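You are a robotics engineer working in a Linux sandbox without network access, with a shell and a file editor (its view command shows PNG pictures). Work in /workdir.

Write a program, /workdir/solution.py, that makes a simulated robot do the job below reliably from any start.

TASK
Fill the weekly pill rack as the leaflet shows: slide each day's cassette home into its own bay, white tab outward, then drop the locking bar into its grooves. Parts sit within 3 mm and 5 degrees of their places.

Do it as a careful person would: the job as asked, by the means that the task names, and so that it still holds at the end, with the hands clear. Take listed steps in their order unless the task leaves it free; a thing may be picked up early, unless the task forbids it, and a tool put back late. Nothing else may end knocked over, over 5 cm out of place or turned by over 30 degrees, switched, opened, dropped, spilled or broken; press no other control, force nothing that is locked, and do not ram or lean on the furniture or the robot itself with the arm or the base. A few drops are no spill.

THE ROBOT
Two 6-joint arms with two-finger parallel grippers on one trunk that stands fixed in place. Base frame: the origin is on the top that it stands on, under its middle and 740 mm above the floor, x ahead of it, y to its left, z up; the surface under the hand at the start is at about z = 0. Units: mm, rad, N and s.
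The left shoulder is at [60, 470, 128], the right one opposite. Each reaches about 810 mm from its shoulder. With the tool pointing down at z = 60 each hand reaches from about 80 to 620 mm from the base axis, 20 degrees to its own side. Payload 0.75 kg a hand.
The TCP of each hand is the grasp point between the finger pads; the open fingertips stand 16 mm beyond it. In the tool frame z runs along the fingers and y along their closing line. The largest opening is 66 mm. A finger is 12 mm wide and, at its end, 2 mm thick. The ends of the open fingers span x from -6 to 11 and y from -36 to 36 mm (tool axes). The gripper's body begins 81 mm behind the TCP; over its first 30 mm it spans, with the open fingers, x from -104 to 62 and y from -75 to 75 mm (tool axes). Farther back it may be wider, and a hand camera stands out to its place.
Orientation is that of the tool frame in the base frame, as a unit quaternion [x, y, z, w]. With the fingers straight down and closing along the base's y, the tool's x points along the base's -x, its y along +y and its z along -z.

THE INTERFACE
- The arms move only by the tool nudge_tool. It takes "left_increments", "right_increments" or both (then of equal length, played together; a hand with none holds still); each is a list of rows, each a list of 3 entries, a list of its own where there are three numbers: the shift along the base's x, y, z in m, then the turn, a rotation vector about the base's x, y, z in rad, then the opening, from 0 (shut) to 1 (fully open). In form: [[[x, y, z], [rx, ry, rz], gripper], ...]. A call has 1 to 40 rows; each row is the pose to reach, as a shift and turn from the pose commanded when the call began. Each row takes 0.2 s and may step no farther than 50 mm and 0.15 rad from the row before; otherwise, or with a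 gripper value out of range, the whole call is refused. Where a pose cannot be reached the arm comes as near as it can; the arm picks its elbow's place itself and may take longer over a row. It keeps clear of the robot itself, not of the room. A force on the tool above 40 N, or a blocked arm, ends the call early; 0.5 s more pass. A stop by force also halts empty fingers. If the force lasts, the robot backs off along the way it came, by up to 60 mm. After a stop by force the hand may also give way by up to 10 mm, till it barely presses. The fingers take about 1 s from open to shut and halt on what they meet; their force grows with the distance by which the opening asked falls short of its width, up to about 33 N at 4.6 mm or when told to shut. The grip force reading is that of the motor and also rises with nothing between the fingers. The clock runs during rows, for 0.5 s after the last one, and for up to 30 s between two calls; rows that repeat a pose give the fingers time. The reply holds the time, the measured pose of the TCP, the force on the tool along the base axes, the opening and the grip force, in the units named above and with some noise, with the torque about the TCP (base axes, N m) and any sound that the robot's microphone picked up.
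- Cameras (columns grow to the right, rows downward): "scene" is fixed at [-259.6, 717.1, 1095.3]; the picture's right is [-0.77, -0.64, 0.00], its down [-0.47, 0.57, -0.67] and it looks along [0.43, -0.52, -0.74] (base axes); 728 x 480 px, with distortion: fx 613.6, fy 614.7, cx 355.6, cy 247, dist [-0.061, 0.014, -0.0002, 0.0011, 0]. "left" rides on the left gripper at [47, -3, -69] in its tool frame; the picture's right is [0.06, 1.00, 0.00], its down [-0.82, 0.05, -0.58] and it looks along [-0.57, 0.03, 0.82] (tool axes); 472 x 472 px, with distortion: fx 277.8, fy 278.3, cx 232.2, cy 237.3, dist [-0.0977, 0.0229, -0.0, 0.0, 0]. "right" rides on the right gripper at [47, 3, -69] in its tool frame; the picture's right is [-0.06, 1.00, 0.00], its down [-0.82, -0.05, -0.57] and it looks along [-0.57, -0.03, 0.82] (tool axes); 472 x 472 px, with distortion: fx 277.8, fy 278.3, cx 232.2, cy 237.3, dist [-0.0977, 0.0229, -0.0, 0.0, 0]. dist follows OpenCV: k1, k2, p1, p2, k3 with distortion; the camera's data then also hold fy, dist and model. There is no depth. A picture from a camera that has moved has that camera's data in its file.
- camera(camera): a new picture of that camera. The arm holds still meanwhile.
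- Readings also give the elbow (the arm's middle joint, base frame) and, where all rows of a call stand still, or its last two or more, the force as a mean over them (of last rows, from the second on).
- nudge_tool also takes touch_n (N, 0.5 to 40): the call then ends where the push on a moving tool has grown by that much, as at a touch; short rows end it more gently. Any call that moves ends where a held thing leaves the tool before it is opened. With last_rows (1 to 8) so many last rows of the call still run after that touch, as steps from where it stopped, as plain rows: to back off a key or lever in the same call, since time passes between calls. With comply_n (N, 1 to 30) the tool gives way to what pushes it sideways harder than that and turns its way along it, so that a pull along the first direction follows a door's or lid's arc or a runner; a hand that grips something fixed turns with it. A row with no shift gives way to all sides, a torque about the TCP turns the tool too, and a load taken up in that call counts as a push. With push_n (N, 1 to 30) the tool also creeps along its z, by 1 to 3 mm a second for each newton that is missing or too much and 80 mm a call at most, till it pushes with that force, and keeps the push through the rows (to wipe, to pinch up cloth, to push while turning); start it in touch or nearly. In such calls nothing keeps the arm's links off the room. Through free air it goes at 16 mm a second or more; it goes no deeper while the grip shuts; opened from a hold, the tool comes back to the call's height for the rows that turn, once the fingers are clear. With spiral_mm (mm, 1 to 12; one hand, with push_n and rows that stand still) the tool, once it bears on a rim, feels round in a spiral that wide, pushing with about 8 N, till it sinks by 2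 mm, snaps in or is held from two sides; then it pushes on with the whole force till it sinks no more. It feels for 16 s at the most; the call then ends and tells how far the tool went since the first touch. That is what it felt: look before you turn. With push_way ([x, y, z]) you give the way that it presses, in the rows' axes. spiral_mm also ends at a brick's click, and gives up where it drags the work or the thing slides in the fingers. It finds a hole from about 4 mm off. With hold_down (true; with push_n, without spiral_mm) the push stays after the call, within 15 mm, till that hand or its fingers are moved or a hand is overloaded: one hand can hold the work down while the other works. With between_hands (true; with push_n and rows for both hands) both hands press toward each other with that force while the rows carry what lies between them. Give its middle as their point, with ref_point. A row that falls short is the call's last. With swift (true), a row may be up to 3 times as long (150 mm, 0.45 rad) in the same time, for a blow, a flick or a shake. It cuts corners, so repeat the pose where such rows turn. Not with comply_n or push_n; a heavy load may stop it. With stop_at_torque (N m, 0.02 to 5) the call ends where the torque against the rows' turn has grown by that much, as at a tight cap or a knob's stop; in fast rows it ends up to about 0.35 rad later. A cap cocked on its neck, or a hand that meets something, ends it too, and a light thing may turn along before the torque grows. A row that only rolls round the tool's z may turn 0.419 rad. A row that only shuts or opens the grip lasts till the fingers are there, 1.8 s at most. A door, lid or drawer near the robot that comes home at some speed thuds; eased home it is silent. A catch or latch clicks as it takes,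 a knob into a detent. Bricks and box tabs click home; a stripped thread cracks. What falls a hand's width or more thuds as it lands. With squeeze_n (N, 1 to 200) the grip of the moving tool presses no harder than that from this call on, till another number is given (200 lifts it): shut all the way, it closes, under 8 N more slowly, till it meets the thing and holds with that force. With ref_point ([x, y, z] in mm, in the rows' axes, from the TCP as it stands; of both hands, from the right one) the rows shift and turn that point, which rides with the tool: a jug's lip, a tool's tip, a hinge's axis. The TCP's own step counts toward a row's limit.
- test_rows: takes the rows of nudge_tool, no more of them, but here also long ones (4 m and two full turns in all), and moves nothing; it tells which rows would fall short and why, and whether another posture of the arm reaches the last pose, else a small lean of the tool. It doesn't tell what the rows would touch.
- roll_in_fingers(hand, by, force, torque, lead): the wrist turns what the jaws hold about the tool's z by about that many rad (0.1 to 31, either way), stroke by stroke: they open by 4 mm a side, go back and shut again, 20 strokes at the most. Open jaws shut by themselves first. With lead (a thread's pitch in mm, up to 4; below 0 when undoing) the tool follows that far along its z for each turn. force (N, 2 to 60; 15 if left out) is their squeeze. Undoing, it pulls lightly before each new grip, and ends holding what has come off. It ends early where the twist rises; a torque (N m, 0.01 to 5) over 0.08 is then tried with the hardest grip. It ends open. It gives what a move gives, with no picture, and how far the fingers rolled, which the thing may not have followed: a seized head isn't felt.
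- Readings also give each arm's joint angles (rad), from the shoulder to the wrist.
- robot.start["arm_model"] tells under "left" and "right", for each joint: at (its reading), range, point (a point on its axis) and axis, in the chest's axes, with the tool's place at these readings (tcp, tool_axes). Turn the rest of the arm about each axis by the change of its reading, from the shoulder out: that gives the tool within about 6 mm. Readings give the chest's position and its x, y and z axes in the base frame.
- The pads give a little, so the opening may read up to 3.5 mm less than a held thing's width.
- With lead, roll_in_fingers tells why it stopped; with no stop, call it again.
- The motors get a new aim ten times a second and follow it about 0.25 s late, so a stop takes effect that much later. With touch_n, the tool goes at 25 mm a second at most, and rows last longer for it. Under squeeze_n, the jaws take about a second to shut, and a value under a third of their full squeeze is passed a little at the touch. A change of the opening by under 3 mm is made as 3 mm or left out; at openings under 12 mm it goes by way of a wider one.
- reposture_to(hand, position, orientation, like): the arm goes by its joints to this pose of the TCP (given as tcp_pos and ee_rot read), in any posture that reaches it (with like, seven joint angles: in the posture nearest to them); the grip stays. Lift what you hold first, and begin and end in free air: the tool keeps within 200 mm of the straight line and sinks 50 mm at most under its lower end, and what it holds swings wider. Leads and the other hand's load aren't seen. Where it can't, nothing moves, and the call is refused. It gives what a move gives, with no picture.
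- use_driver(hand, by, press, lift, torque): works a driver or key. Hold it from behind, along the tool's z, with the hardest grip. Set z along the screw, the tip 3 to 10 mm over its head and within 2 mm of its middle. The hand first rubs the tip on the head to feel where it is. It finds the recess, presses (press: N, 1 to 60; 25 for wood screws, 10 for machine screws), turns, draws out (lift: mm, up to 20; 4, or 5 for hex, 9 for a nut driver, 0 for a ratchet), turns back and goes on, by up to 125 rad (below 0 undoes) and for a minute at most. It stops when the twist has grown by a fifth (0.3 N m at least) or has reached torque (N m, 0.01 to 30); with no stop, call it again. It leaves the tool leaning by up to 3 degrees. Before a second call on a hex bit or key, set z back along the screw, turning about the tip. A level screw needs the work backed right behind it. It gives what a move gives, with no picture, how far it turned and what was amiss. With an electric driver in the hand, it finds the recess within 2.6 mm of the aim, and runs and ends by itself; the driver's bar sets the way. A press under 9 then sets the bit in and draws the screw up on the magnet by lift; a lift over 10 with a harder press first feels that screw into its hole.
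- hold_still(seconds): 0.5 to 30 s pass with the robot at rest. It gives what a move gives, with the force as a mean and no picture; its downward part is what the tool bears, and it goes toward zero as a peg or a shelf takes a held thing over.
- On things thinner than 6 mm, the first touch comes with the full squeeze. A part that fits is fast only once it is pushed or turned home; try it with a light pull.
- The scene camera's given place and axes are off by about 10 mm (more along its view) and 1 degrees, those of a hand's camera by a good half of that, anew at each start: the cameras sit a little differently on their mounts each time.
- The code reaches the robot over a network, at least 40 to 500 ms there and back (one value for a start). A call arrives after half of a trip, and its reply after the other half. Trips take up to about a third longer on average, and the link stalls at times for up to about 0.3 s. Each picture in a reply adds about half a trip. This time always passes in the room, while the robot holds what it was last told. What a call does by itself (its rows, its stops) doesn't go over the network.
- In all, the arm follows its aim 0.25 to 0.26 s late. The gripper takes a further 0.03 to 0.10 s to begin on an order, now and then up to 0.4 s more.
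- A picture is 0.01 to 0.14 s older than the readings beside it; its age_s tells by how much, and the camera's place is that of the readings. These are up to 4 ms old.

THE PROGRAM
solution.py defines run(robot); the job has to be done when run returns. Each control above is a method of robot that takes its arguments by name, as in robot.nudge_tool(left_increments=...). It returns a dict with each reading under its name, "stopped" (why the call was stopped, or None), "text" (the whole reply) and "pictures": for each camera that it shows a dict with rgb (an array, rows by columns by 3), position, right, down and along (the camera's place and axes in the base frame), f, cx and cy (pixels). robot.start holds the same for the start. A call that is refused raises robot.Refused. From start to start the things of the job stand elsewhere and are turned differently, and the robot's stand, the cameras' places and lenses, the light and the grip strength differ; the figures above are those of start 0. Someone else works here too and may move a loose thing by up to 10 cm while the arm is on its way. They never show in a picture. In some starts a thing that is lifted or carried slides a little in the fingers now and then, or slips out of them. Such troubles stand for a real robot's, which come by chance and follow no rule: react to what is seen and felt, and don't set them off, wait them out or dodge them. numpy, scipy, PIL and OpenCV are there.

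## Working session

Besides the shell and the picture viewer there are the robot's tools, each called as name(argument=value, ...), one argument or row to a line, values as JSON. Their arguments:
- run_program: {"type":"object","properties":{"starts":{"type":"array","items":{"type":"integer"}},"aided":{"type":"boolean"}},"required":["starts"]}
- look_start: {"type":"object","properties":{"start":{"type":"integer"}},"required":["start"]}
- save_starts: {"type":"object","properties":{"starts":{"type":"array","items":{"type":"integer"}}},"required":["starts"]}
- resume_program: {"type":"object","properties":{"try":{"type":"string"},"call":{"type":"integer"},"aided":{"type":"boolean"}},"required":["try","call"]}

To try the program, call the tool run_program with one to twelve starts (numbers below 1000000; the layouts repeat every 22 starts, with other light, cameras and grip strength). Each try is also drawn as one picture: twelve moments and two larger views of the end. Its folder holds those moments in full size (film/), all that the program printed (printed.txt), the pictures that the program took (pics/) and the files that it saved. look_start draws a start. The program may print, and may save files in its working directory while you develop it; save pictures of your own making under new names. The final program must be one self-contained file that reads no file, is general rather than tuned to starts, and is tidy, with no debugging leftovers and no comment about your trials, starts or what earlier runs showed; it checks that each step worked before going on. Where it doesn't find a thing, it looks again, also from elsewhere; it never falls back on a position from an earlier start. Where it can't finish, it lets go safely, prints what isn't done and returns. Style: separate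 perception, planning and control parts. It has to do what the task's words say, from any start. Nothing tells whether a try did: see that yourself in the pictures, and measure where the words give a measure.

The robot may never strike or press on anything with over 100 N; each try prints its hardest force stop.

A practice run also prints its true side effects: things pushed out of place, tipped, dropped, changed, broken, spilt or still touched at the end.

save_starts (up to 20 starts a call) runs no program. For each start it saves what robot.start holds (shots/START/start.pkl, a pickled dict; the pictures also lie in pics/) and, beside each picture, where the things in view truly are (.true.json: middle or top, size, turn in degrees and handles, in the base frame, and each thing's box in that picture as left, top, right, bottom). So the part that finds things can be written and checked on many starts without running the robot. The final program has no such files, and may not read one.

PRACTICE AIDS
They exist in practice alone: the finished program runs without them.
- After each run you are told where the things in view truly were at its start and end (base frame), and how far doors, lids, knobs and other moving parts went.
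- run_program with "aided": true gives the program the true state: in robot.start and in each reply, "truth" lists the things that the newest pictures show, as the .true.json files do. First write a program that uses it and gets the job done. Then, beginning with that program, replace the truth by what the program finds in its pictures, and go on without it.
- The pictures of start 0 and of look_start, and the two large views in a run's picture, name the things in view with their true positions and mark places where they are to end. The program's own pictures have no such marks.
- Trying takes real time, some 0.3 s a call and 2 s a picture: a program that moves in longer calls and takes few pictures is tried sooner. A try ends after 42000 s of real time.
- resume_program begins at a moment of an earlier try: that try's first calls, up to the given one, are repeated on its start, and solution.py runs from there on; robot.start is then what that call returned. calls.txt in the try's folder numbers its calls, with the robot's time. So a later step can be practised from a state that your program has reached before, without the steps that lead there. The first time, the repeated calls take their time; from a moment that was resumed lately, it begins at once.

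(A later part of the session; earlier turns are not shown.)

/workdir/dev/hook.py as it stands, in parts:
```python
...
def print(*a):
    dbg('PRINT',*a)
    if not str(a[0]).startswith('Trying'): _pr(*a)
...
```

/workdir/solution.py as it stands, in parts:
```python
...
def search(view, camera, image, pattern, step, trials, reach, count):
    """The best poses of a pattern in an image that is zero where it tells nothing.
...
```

```bash
cd /workdir && sed -n 1700,2130p solution.py
```

```text
    def opening_for(self, hand, name, tool, spare=1.0, leeway=0):
        """The opening with which a hand can come down on a grasp, or None.

        With leeway, the fingers' sloping backs may ease loose neighbours aside, and it is
        left to the robot to say how near to an arm's foot it will go.
        """
        above, needed = shift(z=HOVER) @ tool, 2 + 2 * spare
        lowest = apply(tool, hand_points(width_of(name) + 9))[:, 2].min()
        if not (lowest > -1 and self.reaches(hand, tool, spare)
                and self.reaches(hand, above, 0.7 * spare)):
            return None
        ignore = [name, RACK] if lowest > RACK_TOP - 1.5 else [name]
        gives = {"robot": 0, LEAFLET: 0, "arm foot": 3}
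        for cut, extra in [(0, 20), (0, 14), (0, 9)] + [(leeway, 9)] * bool(leeway):
            opening = min(width_of(name) + extra, FULL_OPENING)
            points = hand_points(opening)
            if all(gap > needed - cut * gives.get(other, 1) for p in (tool, above)
                   for other, gap in self.gaps(apply(p, points), ignore).items()) and (
                    self.clearance(apply(tool, points[:24]), ignore) > needed):
                return opening
        return None

    def picks(self, name, where, ways=None, spare=1.0, leeway=0):
        """The hands and grasps that can take a thing at a pose."""
        for hand, grasp in ways or ((h, g) for g in grasps_of(name) for h in HANDS):
            tool = where @ grasp.tool
            if tool[2, 2] < -0.6 and self.opening_for(hand, name, tool, spare, leeway):
                yield hand, grasp

    def lane_gaps(self, name, grasp):
        """The room that each thing leaves for putting one in with a grasp."""
        points = np.r_[apply(grasp.held, hand_points(width_of(name) + 12)), SHAPES[name].skin]
        return self.gaps(np.concatenate([apply(self.poses[RACK] @ where, points)
                                         for where in fitting_poses(name)]), [name, RACK])

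    def fitting_ways(self, name, spare=1.0):
        """The hands and grasps that can put a thing in, once loose parts are out of the way."""
        for grasp in (grasp for grasp in grasps_of(name) if grasp.fits):
            tools = [self.poses[RACK] @ where @ grasp.held for where in fitting_poses(name)]
            hands = [hand for hand in HANDS if all(self.reaches(hand, tool, spare) for tool in tools)]
            if hands and min(map(self.lane_gaps(name, grasp).get, FIXTURES)) > 6 * spare**2:
                yield from ((hand, grasp) for hand in hands)

    def free_places(self, name, near, off_lane=True):
        """Poses on the table with room around them, nearest first."""
        spots = np.stack(np.meshgrid(np.arange(120, 521, 20), np.arange(-440, 441, 20)), -1)
        spots = np.c_[spots.reshape(-1, 2), np.full(spots.size // 2, 11)]
        spots = spots[np.linalg.norm(spots[:, :2] - self.feet[:, None], axis=2).min(0) > 200]
        spine = np.linspace(-1, 1, 9)[:, None] * (BAR_HALF * X if name == BAR else NOSE * Y)
        obstacles = [(where, SHAPES[other].boxes) for other, where in self.poses.items()
                     if other != name] + [(np.eye(4), ROBOT_BOXES)]
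        if off_lane:
            obstacles.append((self.poses[RACK], grown([LANE], -15)))
        places = []
        for yaw in yaw_of(self.poses[RACK]) + np.radians(np.arange(-150, 181, 30)):
            points = spots[:, None] + apply(turn(2, yaw), spine)
            room = np.min([box_distance(apply(inverse(where), points)[:, :, None], boxes).min((1, 2))
                           for where, boxes in obstacles], axis=0)
            turned = np.arccos(np.cos(yaw - yaw_of(near)))
            costs = np.linalg.norm(spots - near[:3, 3], axis=1) + 30 * turned
            costs += 8 * np.maximum(60 - room, 0)
            places += [(cost, *spot[:2], yaw) for cost, spot in zip(costs[room > 32], spots[room > 32])]
        return (flat_pose(*place[1:]) for place in sorted(places))

    def relocation(self, name, picks, in_the_way):
        """One of the picks, and a free place from which the thing can then be put in.

        A thing that is in the way only has to leave the rack's lane.
        """
        where, onward = self.poses[name], list(self.fitting_ways(name))
        plain = [way for way in onward if way[1] is onward[0][1]]
        for ways, dearer in [(plain, 0.5), (onward, 9)] + [([], 9)] * in_the_way if picks else ():
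            for place in self.free_places(name, where, off_lane=in_the_way):
                if not ways or any(self.picks(name, place, ways, spare=1.6)):
                    for hand, grasp in picks:
                        if grasp.cost < picks[0][1].cost + dearer and self.opening_for(
                                hand, name, place @ grasp.laid @ grasp.held, spare=1.2):
                            return hand, grasp, place @ grasp.laid
        return None

    def resting_place(self, hand, name, grasp, in_hand, points, near):
        """Where a hand can lay down what it holds: where it came from, if that is free."""
        for place in itertools.chain([footprint(near)], self.free_places(name, near)):
            tools = [shift(z=z) @ place @ grasp.laid @ inverse(in_hand) for z in (0, HOVER)]
            if self.passes(hand, tools, points, 0.3):
                return place @ grasp.laid
        raise Trouble(f"no place for the {name}")

    def way_out(self, points):
        """The shift that draws points out from under the rack's cover; none if they aren't there."""
        rack = self.poses[RACK]
        inside = apply(inverse(rack), points)
        under = box_distance(inside, box((-COVER_HALF, COVER_HALF), (MOUTH, RACK_BACK), (0, CEILING - 4)))
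        return shift(*rack[:3, 1] * np.min(MOUTH - 5 - inside[under < 0, 1], initial=0))

    # ---- pushes ----

    def stroke(self, hands, name, strokes, spare=0.7):
        """The first of some strokes on a thing that one of the hands can make, or None."""
        where = footprint(self.poses[name])
        for stroke, hand in itertools.product(strokes, hands):
            above = [where @ stroke.at(y, STROKE_HOVER) for y in (stroke.start, stroke.end - 10)]
            low = [where @ stroke.at(y) for y in np.linspace(stroke.start, stroke.end, 4)]
            if (self.passes(hand, above, hand_points(FULL_OPENING), spare, [name])
                    and self.passes(hand, low, hand_points(0), spare, [name])):
                return hand, stroke
        return None

    def _pushable(self, day, spare):
        for stroke, reached in tail_strokes(day, MOUTH + SLID_IN - NOSE):
            if self.stroke(HANDS, RACK, [stroke], spare):
                return bool(self.stroke(HANDS, RACK, cassette_strokes(day, min(reached, HOME - 2)),
                                        spare))
        return False

    def workable(self, names, rack=None, spare=1.0):
        """Whether the hands can put these things in, were the rack at a pose and the table clear."""
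        bare = self.supposing(RACK, self.poses[RACK] if rack is None else rack, without=PARTS)
        return all(any(bare.fitting_ways(name, spare)) for name in names) and all(
            bare._pushable(name, 0.9 * spare) and any(bare.rack_viewpoints(HANDS, bay_x(name), spare))
            for name in names if name in DAYS)

    def rack_place(self, names):
        """The nearest pose of the rack at which there is ample room to put these things in."""
        moves = itertools.product(range(-160, 161, 20), range(-160, 161, 20), np.arange(-6, 7) * 0.15)
        for move in sorted(moves, key=lambda move: np.hypot(*move[:2]) + 110 * abs(move[2])):
            rack = self.poses[RACK] @ flat_pose(*move)
            if (self.clearance(apply(rack, SHAPES[RACK].skin[::5]), (*PARTS, RACK)) > 15
                    and self.workable(names, rack, spare=1.5)):
                return rack
        raise Trouble("the bays are out of reach")

    def shoves(self, hands, name, ignore=()):
        """The shoves that can be given to a thing: hand, stroke, and the move that it makes."""
        where, skin = footprint(self.poses[name]), SHAPES[name].skin[::3]
        before = self.gaps(apply(where, skin), [name, *ignore])
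        for contact in contacts_of(name):
            for length in (10, 20, 32, 46, 62, 80, 105):
                move = shoved(name, contact, length)
                after = self.gaps(apply(where @ move, skin), [name, *ignore])
                way = self.stroke(hands, name, shove_strokes(name, contact, length))
                if not way or any(after[other] < min(8, before[other] - 2) for other in after):
                    break
                yield (*way, move)

    def shove_toward(self, hands, target):
        """The shove that, with one more, brings the rack nearest to a pose; None if none helps."""
        goal = inverse(self.poses[RACK]) @ target

        def miss(moves):
            return np.linalg.norm((moves - goal)[..., :2, [0, 3]] * (110, 1), axis=(-2, -1))

        for ignore in ((), PARTS):
            shoves = list(self.shoves(hands, RACK, ignore))
            moves = np.array([np.eye(4)] + [shove[2] for shove in shoves])
            misses = miss(moves[:, None] @ moves).min(1) + 0.3 * miss(moves)
            if misses.min() < 0.7 * misses[0]:
                return shoves[misses.argmin() - 1]
        return None

    def freeing_shove(self, hands, day):
        """A shove after which a cassette can be taken, else the longest; None if there is none."""
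        shoves = sorted(self.shoves(hands, day), key=lambda shove: remoteness(np.eye(4), shove[2]))
        for shove in shoves:
            if any(self.picks(day, self.poses[day] @ shove[2], spare=2.0)):
                return shove
        return shoves[-1] if shoves else None


# ======================================================================================
# Control
# ======================================================================================

ROW_LIMITS = np.array([49.0, 0.148])  # the longest step and turn that a row is given
REST_ROWS = 2
MOST_BIAS = 0.025


def eased(count):
    """Parts of a way for `count` rows, slow at both ends."""
    parts = np.arange(1, count + 1) / count
    return (parts + (1 - np.cos(np.pi * parts)) / 2) / 2


class Lead:
    """By how much each joint's aim has to lead it: its sag, a play toward where it goes, a bias.

    The last two are learnt, by a small Kalman filter for each joint, from where it comes to rest.
    """

    # Sag of each joint per mm of lever of the upper arm, the forearm and the hand.
    SOFTNESS = 1e-5 * np.array([[0, 0, 0], [6, 2.9, 1.6], [0, 3.2, 1.8], [0, 0, 4], [0, 0, 2],
                                [0, 0, 0]])
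    PLAY = np.array([0.005, 0.0105, 0.0074, 0.0014, 0.001, 0.0038])
    SCATTER = np.array([0.0012, 0.0018, 0.0025, 0.003, 0.003, 0.0025])

    def __init__(self, built):
        self.built = built
        self.bias, self.play = np.zeros(6), self.PLAY.copy()
        self.covariance = np.array([np.diag([0.004, 0.15 * play]) ** 2 for play in self.PLAY])

    def _strain(self, joints, sense):
        """Each joint's sag, and its signed friction, which in the shoulder grows with the load."""
        tool, points, axes = self.built.chain(joints)
        links = np.diff([*points[1:4], tool[:3, 3]], axis=0)
        sag = (self.SOFTNESS * (axes @ np.cross(links, Z).T)).sum(1)
        return sag, sense * (1, 0.4 + 36 * abs(sag[1]), 1, 1, 1, 1)

    def aim(self, joints, sense):
        """The pose to command so that the joints come to rest here, arriving in this sense."""
        sag, friction = self._strain(joints, sense)
        return self.built.forward(joints + sag + friction * self.play + self.bias)

    def doubt(self, bias, play=0.0):
        self.covariance += np.diag([bias, play]) ** 2

    def forget_place(self, travel):
        """Friction differs from posture to posture, so less of the bias holds after a long move."""
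        self.doubt(0.0012 + 0.01 * travel, 0.0001 + 0.001 * travel)

    def learn(self, joints, sense, shortfall):
        slopes = np.c_[np.ones(6), self._strain(joints, sense)[1]]
        shared = np.einsum("jab,jb->ja", self.covariance, slopes)
        gain = shared / ((shared * slopes).sum(1) + self.SCATTER**2)[:, None]
        self.bias = np.clip(self.bias + gain[:, 0] * shortfall, -MOST_BIAS, MOST_BIAS)
        self.play = np.clip(self.play + gain[:, 1] * shortfall, 0.5 * self.PLAY, 1.6 * self.PLAY)
        self.covariance -= gain[:, :, None] * shared[:, None]


class Arm:
    """Brings a hand to true poses, although its joints stick and sag."""

    ENCODER_STEP = 0.0015

    def __init__(self, robot, hand, model):
        self.robot, self.hand, self.model = robot, hand, model
        self._read(robot.start)
        self.lead, self.sense = Lead(model.built), np.zeros(6)
        self.aim = self.lead.aim(self.joints, self.sense)
        self.opening = FULL_OPENING
        self.held_back = False  # whether something kept the last move far from its end
        self.held = self.grasp = self.in_hand = self.taken_from = None

    def _read(self, reply):
        self.joints = six_joints(reply[f"{self.hand}_joint angles"])
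        self.width = reply[f"{self.hand}_grip_width"]

    @property
    def tool(self):
        return self.model.tool(self.joints)

    def _send(self, aims, **options):
        """Play tool poses as rows; False if the call ended early."""
        poses = [self.aim]
        for target in aims:
            count = int(np.ceil(max(*separation(poses[-1], target) / ROW_LIMITS, 1)))
            poses += [blend(poses[-1], target, k / count) for k in range(1, count + 1)]
        for first in range(1, len(poses), 40):
            rows = [[((p[:3, 3] - self.aim[:3, 3]) / 1000).tolist(),
                     to_motion(p @ inverse(self.aim))[3:].tolist(), self.opening / FULL_OPENING]
                    for p in poses[first:first + 40]]
            reply = self.robot.nudge_tool(**{f"{self.hand}_increments": rows}, **options)
            self._read(reply)
            if reply["stopped"] or "out of reach" in reply["text"]:
                self.sense = np.zeros(6)
                self.aim = self.lead.aim(self.joints, self.sense)
                self.lead.doubt(0.01)
                return False
            self.aim = poses[first + len(rows) - 1]
        return True

    def follow(self, path, learn=True, slack=12.0, **options):
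        """Go through tool poses, one for each row, and come to rest within `slack` of the last."""
        start, aims = self.joints, []
        reached = start.copy()
        for tool in path:
            wanted = self.model.joints(tool)
            moves = np.abs(wanted - reached) > 0.8 * self.ENCODER_STEP
            self.sense = np.where(moves, np.sign(wanted - reached), self.sense)
            reached = np.where(moves, wanted, reached)
            aims.append(self.lead.aim(reached, self.sense))
        done = self._send(aims + aims[-1:] * REST_ROWS, **options)
        self.held_back = np.linalg.norm((self.tool - self.model.tool(reached))[:3, 3]) > slack
        self.lead.forget_place(np.linalg.norm(reached - start))
        if done and learn and not self.held_back:
            self.lead.learn(reached, self.sense, reached - self.joints)
        return done

    def straight(self, *targets, step=12.0, **options):
        """Go along straight lines, by about `step` mm a row."""
        path, start = [], self.tool
        for target in targets:
            count = int(np.ceil(max(*separation(start, target) / (step, step / 250), 2)))
            path += [blend(start, target, part) for part in eased(count)]
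            start = target
        return self.follow(path, **options)

    def swing_through(self, vias):
        """Swing from pose to pose, letting the joints catch up at each."""
        path, start = [], self.tool
        for via in vias:
            length, angle = separation(start, via)
            if length > 0.5 or angle > 0.005:
                turned = np.abs(self.model.joints(via) - self.model.joints(start)).max()
                count = int(np.ceil(max(length / 28, angle / 0.1, turned / 0.1, 2)))
                path += path[-1:] * REST_ROWS + swing(self.model, start, via, eased(count))
                start = via
        return not path or self.follow(path, slack=24)

    def settle(self, target, point, tolerance, tries=5):
        """Correct until a point of the tool is where the target pose has it."""
        for _ in range(tries):
            miss = np.linalg.norm(apply(self.tool, point) - apply(target, point), axis=-1).max()
            if miss < tolerance or not self.straight(target) or self.held_back:
                return

    def grip(self, opening, **options):
        self.opening = opening
        return self._send([self.aim] * 3, **options)


# ======================================================================================
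# Task
# ======================================================================================

SQUEEZE = {**dict.fromkeys(DAYS, 22), BAR: 30}
SURVEY = {"right": [(470, -120), (270, -130), (400, -380), (150, -230), (330, -540), (130, -60)],
          "left": [(330, 0), (470, 190), (250, 210), (480, 360), (130, 130), (280, 400)]}
ROD_ENDS = np.array([[-BAR_HALF, 0, 0], [BAR_HALF, 0, 0]])
MOST_STEPS, MOST_TROUBLES = 160, 30


class Job:
    def __init__(self, robot):
        self.robot = robot
        models = {hand: ArmModel(robot.start, hand) for hand in HANDS}
        self.arms = {hand: Arm(robot, hand, models[hand]) for hand in HANDS}
        self.lenses = {hand: Lens(robot.start["pictures"][hand]) for hand in HANDS}
        self.world = Map(models)
        self.watcher, self.planner = Watcher(self.world), Planner(models, self.world.poses)
        self.failures = collections.Counter()  # of tries at a thing, so that the next is another
        self.depths = {}  # how far along its bay each cassette is that has been slid in
        self.pressed = set()  # cassettes that were pushed again when they were nearly home
        self.unchecked = set()  # parts in the rack that have not been measured since they moved
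        self.bays_checked = False
        self.rack_moved = np.eye(4)  # by the hands, in all

    # ---- moving and looking ----

    def load(self, arm):
        return apply(arm.in_hand, SHAPES[arm.held].skin) if arm.held else None

    def body(self, arm):
        """Points on a hand and on what it holds, in the tool frame."""
        if arm.held:
            return np.r_[hand_points(arm.width), self.load(arm)]
        return hand_points(max(arm.width, arm.opening))

    def check(self, arm, done=True):
        if arm.held and arm.width < arm.grasp.width - 8:
            name = arm.held
            self.let_go(arm, FULL_OPENING / 2)
            self.watcher.doubted.add(name)
            raise Trouble(f"the {name} slipped out of the fingers")
        if not done:
            raise Trouble(f"the {arm.hand} arm was stopped")

    def move(self, arm, *targets, **options):
        self.check(arm, arm.straight(*targets, **options))

    def travel(self, arm, target):
        self.check(arm, arm.swing_through(
            self.planner.route(arm.hand, arm.tool, target, self.body(arm), self.load(arm))))

    def park(self, arm):
        rest = tool_pose(arm.model.built.shoulder + (230, 0, 60), 0)
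        if separation(arm.tool, rest)[0] > 40:
            self.travel(arm, rest)

    def go(self, arm, target):
        """Travel to a pose, with the other arm out of the way."""
        for other in self.arms.values():
            if other is not arm:
                self.park(other)
        self.travel(arm, target)

    def hands_near(self, name):
        spot = self.world.poses[name][:3, 3]
        return sorted(HANDS, key=lambda hand: np.linalg.norm(self.arms[hand].tool[:3, 3] - spot))

    def take_view(self, arm):
        picture = self.robot.camera(camera=arm.hand)["pictures"][arm.hand]
        return View(arm.hand, self.lenses[arm.hand], arm.model, picture, arm.width)

    def look(self, arm):
        """Take a picture and update the map; returns the things seen, a held one included."""
        if not arm.held and arm.opening < FULL_OPENING:
            arm.grip(FULL_OPENING)
        self.world.begin_view(self.take_view(arm))
        in_hand = self.watcher.in_hand(arm.held, arm.in_hand) if arm.held else None
        if in_hand is None:
            return self.watcher.see(arm.held, arm.in_hand)
        arm.in_hand = in_hand
        return self.watcher.see(arm.held, in_hand) | {arm.held}

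    def look_again(self, arm, name, touched=False):
        """Make sure of the thing that a hand is about to work on, and of what the hand holds."""
        before = self.world.poses[name]
        self.world.loosen(name, *((3.0, 0.02) if touched or name != RACK else (0.3, 0.002)))
        seen = self.look(arm)
        if name not in seen:
            self.watcher.doubted.add(name)
            raise Trouble(f"the {name} is not where it was")
        if remoteness(before, self.world.poses[name]) > 25 and not touched:
            raise Trouble(f"the {name} has to be approached anew")
        if arm.held and arm.held not in seen:
            raise Trouble(f"the {arm.held} has turned in the fingers")

    def look_at(self, spot, distance, hands=HANDS, choice=0, normal=Z):
        """Look at a spot on the table with the nearer hand that can."""
        spot = np.r_[spot, 10]
        for hand in sorted(hands, key=lambda hand: np.linalg.norm(
                self.arms[hand].model.built.shoulder - spot)):
            tools = list(itertools.islice(
                self.planner.viewpoints(hand, spot, distance, normal), choice + 1))
            if tools:
                self.go(self.arms[hand], tools[-1])
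                self.look(self.arms[hand])
                return

    def calibrate_cameras(self):
```

```bash
cd /workdir && sed -n 2130,2560p solution.py
```

```text
    def calibrate_cameras(self):
        """Each camera's mount follows from where it sees its own fingers."""
        for arm in self.arms.values():
            for opening in (30, 48, FULL_OPENING):
                arm.grip(opening)
                self.world.begin_view(self.take_view(arm))
                fit = fit_fingers(self.world.view)
                if fit.matched > 0.7:
                    self.world.add_fingers(fit)

    def missing(self):
        return [name for name in self.watcher.loose if name not in self.world.poses]

    def follow_hints(self, choice):
        for name in self.missing():
            for spot in self.watcher.hints.pop(name, [])[::-1][:3]:
                for distance in (260, 380):
                    if name not in self.world.poses:
                        self.look_at(spot, distance, choice=choice)

    def find_everything(self):
        """Look where missing things were glimpsed, then all over, each time from elsewhere."""
        for round_ in range(3):
            if LEAFLET in self.world.poses:
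                self.follow_hints(3 * round_)
            for hand, spots in SURVEY.items():
                for spot in spots:
                    if self.missing():
                        self.look_at(spot, 400 - 50 * round_, [hand], choice=3 * round_)
            self.follow_hints(3 * round_ + 1)
        if self.missing():
            raise Trouble("not found: " + ", ".join(self.missing()))

    # ---- taking and laying down ----

    def pick(self, name, hand, grasp):
        arm, poses = self.arms[hand], self.world.poses
        self.failures[name] += 1
        self.go(arm, shift(z=HOVER) @ poses[name] @ grasp.tool)
        self.look_again(arm, name)
        target = poses[name] @ grasp.tool
        opening = self.planner.opening_for(hand, name, target, spare=0.2, leeway=LEEWAYS[-1])
        if not opening:
            raise Trouble(f"there is no room for the fingers at the {name}")
        arm.grip(opening)
        self.move(arm, shift(z=HOVER - 12) @ target, shift(z=2) @ target)
        if not arm.held_back:
            arm.settle(target, FINGERTIP, 1.5, tries=3)
        if arm.held_back:
            self.watcher.doubted.add(name)
            raise Trouble(f"the fingers met something above the {name}")
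        arm.grip(0, squeeze_n=SQUEEZE[name])
        if not -5 < arm.width - grasp.width < 6:
            arm.grip(opening)
            self.watcher.doubted.add(name)
            raise Trouble(f"the fingers did not close on the {name}")
        # The pads centre the thing and square it up; the rest stays as it lay.
        offset = to_motion(inverse(target) @ arm.tool) * (1, 0, 1, 0, 1, 0)
        arm.held, arm.grasp, arm.in_hand = name, grasp, inverse(grasp.held @ from_motion(offset))
        arm.taken_from = poses.pop(name)
        self.watcher.loose.remove(name)
        free = self.planner.way_out(apply(arm.tool, self.load(arm))) @ arm.tool
        self.move(arm, *[free] * bool(remoteness(free, arm.tool) > 1), shift(z=CARRY_HEIGHT - 6) @ free)

    def let_go(self, arm, opening):
        """Open the fingers; what they held is then a loose thing again."""
        name, where = arm.held, arm.tool @ arm.in_hand
        arm.held = None
        arm.grip(opening)
        self.watcher.loose.append(name)
        self.world.put(name, footprint(where), ON_TABLE / 100)

    def lay_down(self, arm, place):
        name = arm.held
        self.go(arm, shift(z=CARRY_HEIGHT) @ place @ inverse(arm.in_hand))
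        self.look(arm)
        target = place @ inverse(arm.in_hand)
        if self.planner.clearance(apply(target, self.body(arm))) < 2:
            raise Trouble(f"the place for the {name} is not free any more")
        self.move(arm, shift(z=6) @ target, shift(z=-0.5) @ target)
        self.let_go(arm, arm.grasp.release)
        self.move(arm, *way_up(arm.tool))
        if name not in self.look(arm):
            self.watcher.doubted.add(name)

    def carry(self, name, hand, grasp, place):
        self.pick(name, hand, grasp)
        self.lay_down(self.arms[hand], place)
        del self.failures[name]

    def picks(self, name, ways=None, leeway=0):
        """The best ways to take a thing; after failures, others come first."""
        picks = collections.deque(itertools.islice(self.planner.picks(
            name, self.world.poses[name], ways, 0.7 if leeway else 1, leeway), 24))
        picks.rotate(-(self.failures[name] ** 2 // 3))
        return list(picks)

    def relocate(self, name, in_the_way):
        """Bring a thing to a place from which it can be put in, or at least work it free."""
        where = self.world.poses[name]
        if name in DAYS and abs(where[2, 2]) < 0.5:  # from above, its lid could be on either side
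            self.look_at(where[:2, 3], 260, normal=where[:3, 2])
        for leeway in LEEWAYS if self.failures[name] < 7 else ():
            if plan := self.planner.relocation(name, self.picks(name, None, leeway), in_the_way):
                return self.carry(name, *plan)
        gaps = self.planner.gaps(apply(self.world.poses[name], SHAPES[name].skin), [name])
        for other in sorted(set(gaps) & set(PARTS), key=gaps.get):
            plan = gaps[other] < 40 and self.planner.relocation(other, self.picks(other), True)
            if plan:
                return self.carry(other, *plan)
        del self.failures[name]
        shove = name in DAYS and self.planner.freeing_shove(self.hands_near(name), name)
        if not shove:
            raise Trouble(f"no way to move the {name}")
        self.shove(name, *shove)

    def fetch(self, name):
        """Take a thing so that it can be put in; None if something had to be moved first."""
        ways = list(self.planner.fitting_ways(name))
        if self.clear_lane(name, ways[0][1]):
            return None
        for hand, grasp in self.picks(name, ways) if self.failures[name] < 4 else ():
            self.pick(name, hand, grasp)
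            return self.arms[hand]
        return self.relocate(name, in_the_way=False)

    def clear_lane(self, name, grasp):
        """Move a part that lies where a thing is to be put in; False if there is none."""
        for other, gap in self.planner.lane_gaps(name, grasp).items():
            if other in PARTS and gap < 8:
                self.relocate(other, in_the_way=True)
                return True
        return False

    # ---- pushing ----

    def push(self, name, hand, stroke):
        """Make a stroke that is given in the frame of a thing."""
        arm, expected = self.arms[hand], footprint(self.world.poses[name])
        self.go(arm, expected @ stroke.at(stroke.start, STROKE_HOVER))
        self.look_again(arm, name)
        where = footprint(self.world.poses[name])
        arm.grip(0, squeeze_n=8)
        self.move(arm, where @ stroke.at(stroke.start, 3))
        if not arm.held_back:
            arm.settle(where @ stroke.at(stroke.start), FINGERTIP, 1.2, tries=3)
        if arm.held_back:
            raise Trouble("the fingers met something before a push")
        self.move(arm, where @ stroke.at(stroke.end - 4), step=10)
        self.move(arm, where @ stroke.at(stroke.end), step=2, learn=False)
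        self.move(arm, where @ stroke.at(stroke.end - 6, 4),
                  where @ stroke.at(stroke.end - 16, STROKE_HOVER))

    def shove(self, name, hand, stroke, move):
        """Push a thing along the table, and see where it has got to."""
        if self.watcher.bar_in:
            self.unchecked.add(BAR)
        self.push(name, hand, stroke)
        before = self.world.poses[name]
        self.watcher.lose(name)
        self.watcher.hints[name] = [(before @ move)[:2, 3]]
        self.find_everything()
        if name == RACK:
            self.rack_moved = self.rack_moved @ inverse(before) @ self.world.poses[RACK]

    def make_room(self, names):
        """Shove the rack to where the hands can work at it."""
        target = self.planner.rack_place(names)
        for _ in range(8):
            shove = self.planner.shove_toward(self.hands_near(RACK), target)
            if not shove:
                break
            self.shove(RACK, *shove)
            if self.planner.workable(names, spare=1.2):
                return
        raise Trouble("the rack could not be shoved far enough")

    def rack_is_back(self):
        return (separation(np.eye(4), self.rack_moved) < (35, 0.3)).all()

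    # ---- working at the rack ----

    def in_rack(self, arm):
        """The held thing's pose in the rack's frame, by the newest picture."""
        tool = self.world.camera() @ inverse(arm.model.mount)
        return inverse(self.world.poses[RACK]) @ tool @ arm.in_hand

    def holding_at(self, arm, where):
        """The tool pose that brings the held thing to a pose in the rack's frame."""
        return self.world.poses[RACK] @ where @ inverse(arm.in_hand)

    def look_at_rack(self, arm, touched=False):
        before = self.world.poses[RACK]
        self.look_again(arm, RACK, touched)
        if touched:
            self.rack_moved = self.rack_moved @ inverse(before) @ self.world.poses[RACK]

    def inspect(self, x, measure):
        """Measure something at the rack's front, from one viewpoint after another."""
        views = list(self.planner.rack_viewpoints(self.hands_near(RACK), x))
        for hand, tool in views[min(self.failures[RACK] % 4, len(views) - 1)::4][:3]:
            self.failures[RACK] += 1
            self.go(self.arms[hand], tool)
            self.look_at_rack(self.arms[hand], touched=True)
            self.failures[RACK] -= 1
            if measure():
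                return True
        return False

    def line_up(self, arm, where, points, tolerance):
        """Bring points of the held thing to where a pose in the rack's frame has them."""
        for _ in range(4):
            arm.settle(self.holding_at(arm, where), apply(arm.in_hand, points), 0.8 * tolerance)
            self.check(arm)
            self.look_at_rack(arm)
            miss = np.linalg.norm(apply(self.in_rack(arm), points) - apply(where, points), axis=-1)
            if miss.max() < tolerance:
                return

    def leave_in_rack(self, arm):
        name = arm.held
        self.let_go(arm, width_of(name) + 10)
        self.watcher.loose.remove(name)
        self.world.forget(name)
        self.unchecked.add(name)
        self.move(arm, shift(z=HOVER) @ arm.tool)
        self.look_at_rack(arm, touched=True)

    def verify(self, name):
        """Measure a part in the rack; one that does not show there has to be looked for."""
        x, measure = (0, self.measure_bar) if name == BAR else (
            bay_x(name), functools.partial(self.measure_depth, name))
        if not self.inspect(x, measure):
            self.unchecked.remove(name)
            self.depths.pop(name, None)
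            self.watcher.bar_in &= name != BAR
            self.watcher.loose.append(name)
            self.watcher.lose(name)
            self.watcher.hints[name] = [apply(self.world.poses[RACK], (x, -90, 0))[:2]]
            raise Trouble(f"the {name} does not show in its place")

    # ---- the cassettes ----

    def enter_bay(self, arm, day):
        """One corner of the nose goes in first and is laid against its wall, then the other."""
        self.line_up(arm, at_bay(day, -7, -2, 1.5, ENTRY_YAW), NOSE * Y, 1.5)
        way = ((-4, -2, -1.5, ENTRY_YAW), (0.5, -2, -1.5, ENTRY_YAW), (1.5, 2.5, -1.5, ENTRY_YAW),
               (8, 2, -1.2, 0.8 * ENTRY_YAW))
        self.move(arm, *(self.holding_at(arm, at_bay(day, *place)) for place in way),
                  step=3, learn=False)
        self.look_at_rack(arm, touched=True)
        x, y, _ = apply(self.in_rack(arm), NOSE * Y)
        return y > MOUTH + 2.5 and abs(x - bay_x(day)) < 8

    def slide_in(self, arm, day):
        def bay(*place):
            return self.holding_at(arm, at_bay(day, *place))

        self.go(arm, bay(-12, -1, 40, ENTRY_YAW))
        self.look_at_rack(arm)
        self.move(arm, bay(-12, -1, 5, ENTRY_YAW))
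        try:
            for _ in range(4):
                if self.enter_bay(arm, day):
                    break
                self.move(arm, bay(-8, 0, 2, ENTRY_YAW))
            else:
                raise Trouble(f"the {day} cassette does not enter its bay")
            # On the floor it slides; against the cover it would take the light rack along.
            low = -0.8 - max(apply(self.in_rack(arm), NOSE * Y)[2] - FLOOR, 0)
            self.move(arm, bay(14, 0, low, 0.03, 0.012), bay(SLID_IN, 0, low, 0, 0.005),
                      step=5, learn=False)
        except Trouble:
            if arm.held:
                arm.straight(bay(-14, 0, 2, ENTRY_YAW / 2), learn=False)
            raise
        self.depths[day] = MOUTH + SLID_IN - NOSE
        self.leave_in_rack(arm)
        self.measure_depth(day)

    def measure_depth(self, day):
        where = self.watcher.in_bay(day, self.depths[day] - np.arange(0, 30, 5))
        if where is None:
            where = self.watcher.in_bay(day, np.arange(MOUTH - NOSE, HOME + 3, 5))
        if where is not None:
            self.depths[day] = where[1, 3]
            self.unchecked.remove(day)
        return where is not None

    def push_home(self, day):
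        way = self.planner.stroke(self.hands_near(RACK), RACK, cassette_strokes(day, self.depths[day]))
        if not way:
            return self.clear_lane(day, grasps_of(day)[0]) or self.make_room(self.undone())
        self.unchecked.add(day)
        self.bays_checked = False
        self.push(RACK, *way)
        if self.depths[day] > HOME - 3:
            self.pressed.add(day)
        self.depths[day] = HOME - 2

    def is_home(self, day):
        """A cassette that seems a little short is pushed once more, and then believed."""
        return self.depths.get(day, -np.inf) > HOME - (2.8 if day in self.pressed else 1.7)

    # ---- the locking bar ----

    def enter_grooves(self, arm):
        """The leaning bar's lower edge dips in, is drawn to the grooves' front, and rights itself."""
        self.line_up(arm, at_grooves(-2.5, 4, BAR_LEAN), ROD_ENDS, 1.0)
        way = ((2.5, 3, BAR_LEAN, 0), (3, 2, BAR_LEAN, 1.5), (3, 1, BAR_LEAN, -1.5),
               (4, -1.5, BAR_LEAN, 0.5), (5, -1.5, BAR_LEAN / 2), (8, -1.5, 0))
        self.move(arm, *(self.holding_at(arm, at_grooves(*place)) for place in way),
                  step=4, learn=False)
        self.look_at_rack(arm, touched=True)
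        return apply(self.in_rack(arm), ROD_ENDS)[:, 2].max() < POST_TOP - 2.5

    def seat_bar(self, arm):
        def grooves(*place):
            return self.holding_at(arm, at_grooves(*place))

        self.go(arm, grooves(-20, 9, BAR_LEAN))
        self.look_at_rack(arm)
        for _ in range(5):
            self.move(arm, grooves(-6, 5, BAR_LEAN))
            if self.enter_grooves(arm):
                break
            self.move(arm, shift(z=12) @ arm.tool)
        else:
            raise Trouble("the locking bar does not enter its grooves")
        self.move(arm, grooves(SEATED - 1), step=5, learn=False)
        self.watcher.bar_in = True
        self.leave_in_rack(arm)
        self.measure_bar()

    def measure_bar(self):
        where = self.watcher.in_grooves()
        if where is not None and np.abs(
                apply(where, ROD_ENDS) - apply(at_grooves(SEATED), ROD_ENDS)).max() < 2.5:
            self.unchecked.remove(BAR)
        return BAR not in self.unchecked

    # ---- the whole job ----

    def undone(self):
        return [name for name in PARTS if name in self.unchecked
                or not (self.watcher.bar_in if name == BAR else self.is_home(name))]

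    def recover(self):
        """Empty the hands, and find whatever is missing or in doubt."""
        for arm in self.arms.values():
            if arm.held:
                self.lay_down(arm, self.planner.resting_place(
                    arm.hand, arm.held, arm.grasp, arm.in_hand, self.body(arm), arm.taken_from))
        while self.watcher.doubted:
            self.watcher.lose(self.watcher.doubted.pop())
        self.find_everything()

    def step(self):
        """Take the next step that the leaflet's order calls for."""
        name = self.undone()[0]
        if name in self.unchecked:
            self.verify(name)
        elif name in self.depths:
            self.push_home(name)
        elif name == BAR and not self.bays_checked:
            self.unchecked.update(DAYS)
            self.bays_checked = True
        elif not self.planner.workable([name]):
            self.make_room(self.undone())
        elif arm := self.fetch(name):
            if name == BAR:
                self.seat_bar(arm)
            else:
                self.slide_in(arm, name)

    def restore_rack(self):
        """Give the rack a shove toward where it stood; False if it is there or none helps."""
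        shove = not self.rack_is_back() and self.planner.shove_toward(
            self.hands_near(RACK), self.world.poses[RACK] @ inverse(self.rack_moved))
        if shove:
            self.shove(RACK, *shove)
        return bool(shove)

    def work(self):
        self.calibrate_cameras()
        troubles = collections.Counter()  # by the number of parts that were in the rack
        for _ in range(MOST_STEPS):
            try:
                self.recover()
                if self.undone():
                    self.step()
                elif not self.restore_rack():
                    return
            except (Trouble, self.robot.Refused, LookupError, ValueError) as trouble:
                if troubles.total() >= MOST_TROUBLES:
                    raise
                print(f"Trying again: {trouble}.")
                troubles[len(self.depths)] += 1
                if troubles[len(self.depths)] % 5 == 0:  # the map itself may be wrong
                    self.world.distrust()
                    self.watcher.doubted |= set(self.watcher.loose) - {LEAFLET}

    def withdraw(self, arm):
        """Leave a hand empty and clear of everything."""
        if arm.held:
            lowest = apply(arm.tool, self.load(arm))[:, 2].min()
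            arm.straight(shift(z=-lowest) @ arm.tool, touch_n=8)
            self.let_go(arm, arm.grasp.release)
        self.park(arm)


def run(robot):
    job = Job(robot)
    for part in (job.work, *(functools.partial(job.withdraw, arm) for arm in job.arms.values())):
        try:
            part()
        except Exception as trouble:  # whatever happens, the hands are still to be cleared
            print(f"Gave up: {trouble}.")
    undone = job.undone()
    print("Not done: " + ", ".join(undone) + "." if undone else "The rack is filled and locked.")
    if not job.rack_is_back():
        print("The rack is not back where it stood.")
```

```bash
cd /workdir && cat > dev/lint.py <<'E'
import ast,collections,re
s=open('/workdir/solution.py').read(); t=ast.parse(s)
use=collections.Counter(); defs=[]
for n in ast.walk(t):
    if isinstance(n,ast.Name) and isinstance(n.ctx,ast.Load): use[n.id]+=1
    elif isinstance(n,ast.Attribute):
        if isinstance(n.ctx,ast.Load): use[n.attr]+=1
        else: defs.append(n.attr)
    elif isinstance(n,(ast.FunctionDef,ast.ClassDef)): defs.append(n.name)
    elif isinstance(n,(ast.Import,ast.ImportFrom)): defs+=[a.asname or a.name for a in n.names]
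for n in t.body:
    if isinstance(n,ast.Assign):
        defs+=[m.id for tg in n.targets for m in ast.walk(tg) if isinstance(m,ast.Name)]
print('unused',sorted({d for d in defs if not use[d] and not d.startswith('__')}))
for f in ast.walk(t):
    if isinstance(f,ast.FunctionDef):
        loads={n.id for n in ast.walk(f) if isinstance(n,ast.Name) and isinstance(n.ctx,ast.Load)}
        st={n.id for n in ast.walk(f) if isinstance(n,ast.Name) and isinstance(n.ctx,ast.Store)}|{a.arg for a in f.args.args}
        u=st-loads-{'_','self'}
        if u: print(f.name,u)
L=s.split('\n'); print('max len',max(map(len,L)),'n>100',sum(len(l)>100 for l in L))
print([l for l in L if re.search(r'truth|open\(|pickle|TODO|debug|dbg|\bstart \d|layout|run \d',l)])
print([l.strip() for l in L if 'print(' in l and '_print(' not in l])
E
python dev/lint.py; awk 'length>100{print FILENAME": "FNR": "length}' src/* | wc -l; awk 'length>100{print FILENAME":"FNR":"$0}' src/*
```

```text
unused ['run']
colour_patches {'length'}
max len 107 n>100 31
[]
['def footprint(matrix):', 'if world.supposing(name, footprint(seen), ON_TABLE).surprise(name, fit) < self.SURPRISING:', 'world.put(name, footprint(seen), ON_TABLE)', 'self.bar_facing = footprint(world.poses[BAR])[:3, 1]', 'for place in itertools.chain([footprint(near)], self.free_places(name, near)):', 'where = footprint(self.poses[name])', 'where, skin = footprint(self.poses[name]), SHAPES[name].skin[::3]', 'self.world.put(name, footprint(where), ON_TABLE / 100)', 'arm, expected = self.arms[hand], footprint(self.world.poses[name])', 'where = footprint(self.world.poses[name])', 'print(f"Trying again: {trouble}.")', 'print(f"Gave up: {trouble}.")', 'print("Not done: " + ", ".join(undone) + "." if undone else "The rack is filled and locked.")', 'print("The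 rack is not back where it stood.")']
31
src/10_robot.py:61:        lean = np.arccos(wrist[2] / length) - np.arccos((a * a + reach**2 - b * b) / (2 * a * reach))
src/20_models.in:97:    lid.image[(np.abs(lid.x) < CASSETTE_HALF - RIM) & (along > LABEL_END) & (along < NOSE - RIM)] = 0
src/30_fit.py:271:            terms.append((np.pad(printed[0], ((0, 0), (0, 1))), printed[1], 12 * (1 + blur) ** 2, 0.15))
src/40_find.py:163:        return any(cool_on_table(view, where @ rolled(BAR, roll), covers) for roll in (0, 1.57, -1.57))
src/55_watch.py:5:    IN_HAND = np.diag([0.4, 0.2, 0.5, 0.004, 0.02, 0.004]) ** 2  # how a held thing slides, in tool axes
src/55_watch.py:59:        if name == BAR and fit.matched > 0.3:  # most of its edges also fit when it is off lengthwise
src/55_watch.py:81:            fit = self._fit(name, [turn(0, a) @ turn(1, b) @ where for a, b in tilts], uncertainty, [12])
src/55_watch.py:92:        """Roll a fallen cassette's fit over if its lid asks for that; False if lid or label belie it."""
src/55_watch.py:110:            leeway = np.linalg.inv(np.linalg.inv(uncertainty) + np.linalg.inv(carried(ROUGHLY, where)))
src/55_watch.py:135:                        name != BAR or looks_like(self.world.view, name, fit.pose, self.covers(name))):
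src/55_watch.py:149:            if world.supposing(name, footprint(seen), ON_TABLE).surprise(name, fit) < self.SURPRISING:
src/55_watch.py:173:            return max((fit_thing(view, name, to_camera @ start, leeway, reach, self.covers(name), plain)
src/55_watch.py:191:            play = (0.7, 4, 0.2, 0.002, 0.002, 0.015) if depth > MOUTH else (2, 4, 0.7, 0.015, 0.002, 0.04)
src/60_plan.py:6:ARM_FOOT = (70, 82, 170, 200), (126, 52, 52, 0)  # heights and radii that the robot keeps a hand out of
src/60_plan.py:75:        yield Grasp(leaning @ shift(*-FINGERTIP), held @ shift(*-FINGERTIP), np.eye(4), width_of(name),
src/60_plan.py:86:        rolls = ((1.57, 0.7, CASSETTE_TOP), (-1.57, -0.7, CASSETTE_TOP), (np.pi, 2.13, width_of(name)))
src/60_plan.py:178:        front, back, half, xs, ys = MOUTH, RACK_BACK, COVER_HALF, (-96, -50, 0, 50, 96), (-15, 15, 50)
src/60_plan.py:230:                and (np.abs(joints - limits.mean(1)) < np.ptp(limits, axis=1) / 2 - 0.06 * spare).all())
src/60_plan.py:270:            over = sum((box_distance(apply(inverse(where), below), SHAPES[name].bounds) < 10).mean(1)
src/60_plan.py:287:            stops = [(start, 0), (start, aside), *((via, 0) for via in middle), (end, aside), (end, 0)]
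src/60_plan.py:364:            hands = [hand for hand in HANDS if all(self.reaches(hand, tool, spare) for tool in tools)]
src/60_plan.py:381:            room = np.min([box_distance(apply(inverse(where), points)[:, :, None], boxes).min((1, 2))
src/60_plan.py:386:            places += [(cost, *spot[:2], yaw) for cost, spot in zip(costs[room > 32], spots[room > 32])]
src/60_plan.py:414:        """The shift that draws points out from under the rack's cover; none if they aren't there."""
src/60_plan.py:417:        under = box_distance(inside, box((-COVER_HALF, COVER_HALF), (MOUTH, RACK_BACK), (0, CEILING - 4)))
src/60_plan.py:441:        """Whether the hands can put these things in, were the rack at a pose and the table clear."""
src/60_plan.py:444:            bare._pushable(name, 0.9 * spare) and any(bare.rack_viewpoints(HANDS, bay_x(name), spare))
src/60_plan.py:449:        moves = itertools.product(range(-160, 161, 20), range(-160, 161, 20), np.arange(-6, 7) * 0.15)
src/80_task.py:172:        self.move(arm, *[free] * bool(remoteness(free, arm.tool) > 1), shift(z=CARRY_HEIGHT - 6) @ free)
src/80_task.py:400:        way = self.planner.stroke(self.hands_near(RACK), RACK, cassette_strokes(day, self.depths[day]))
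src/80_task.py:417:        """The leaning bar's lower edge dips in, is drawn to the grooves' front, and rights itself."""
```

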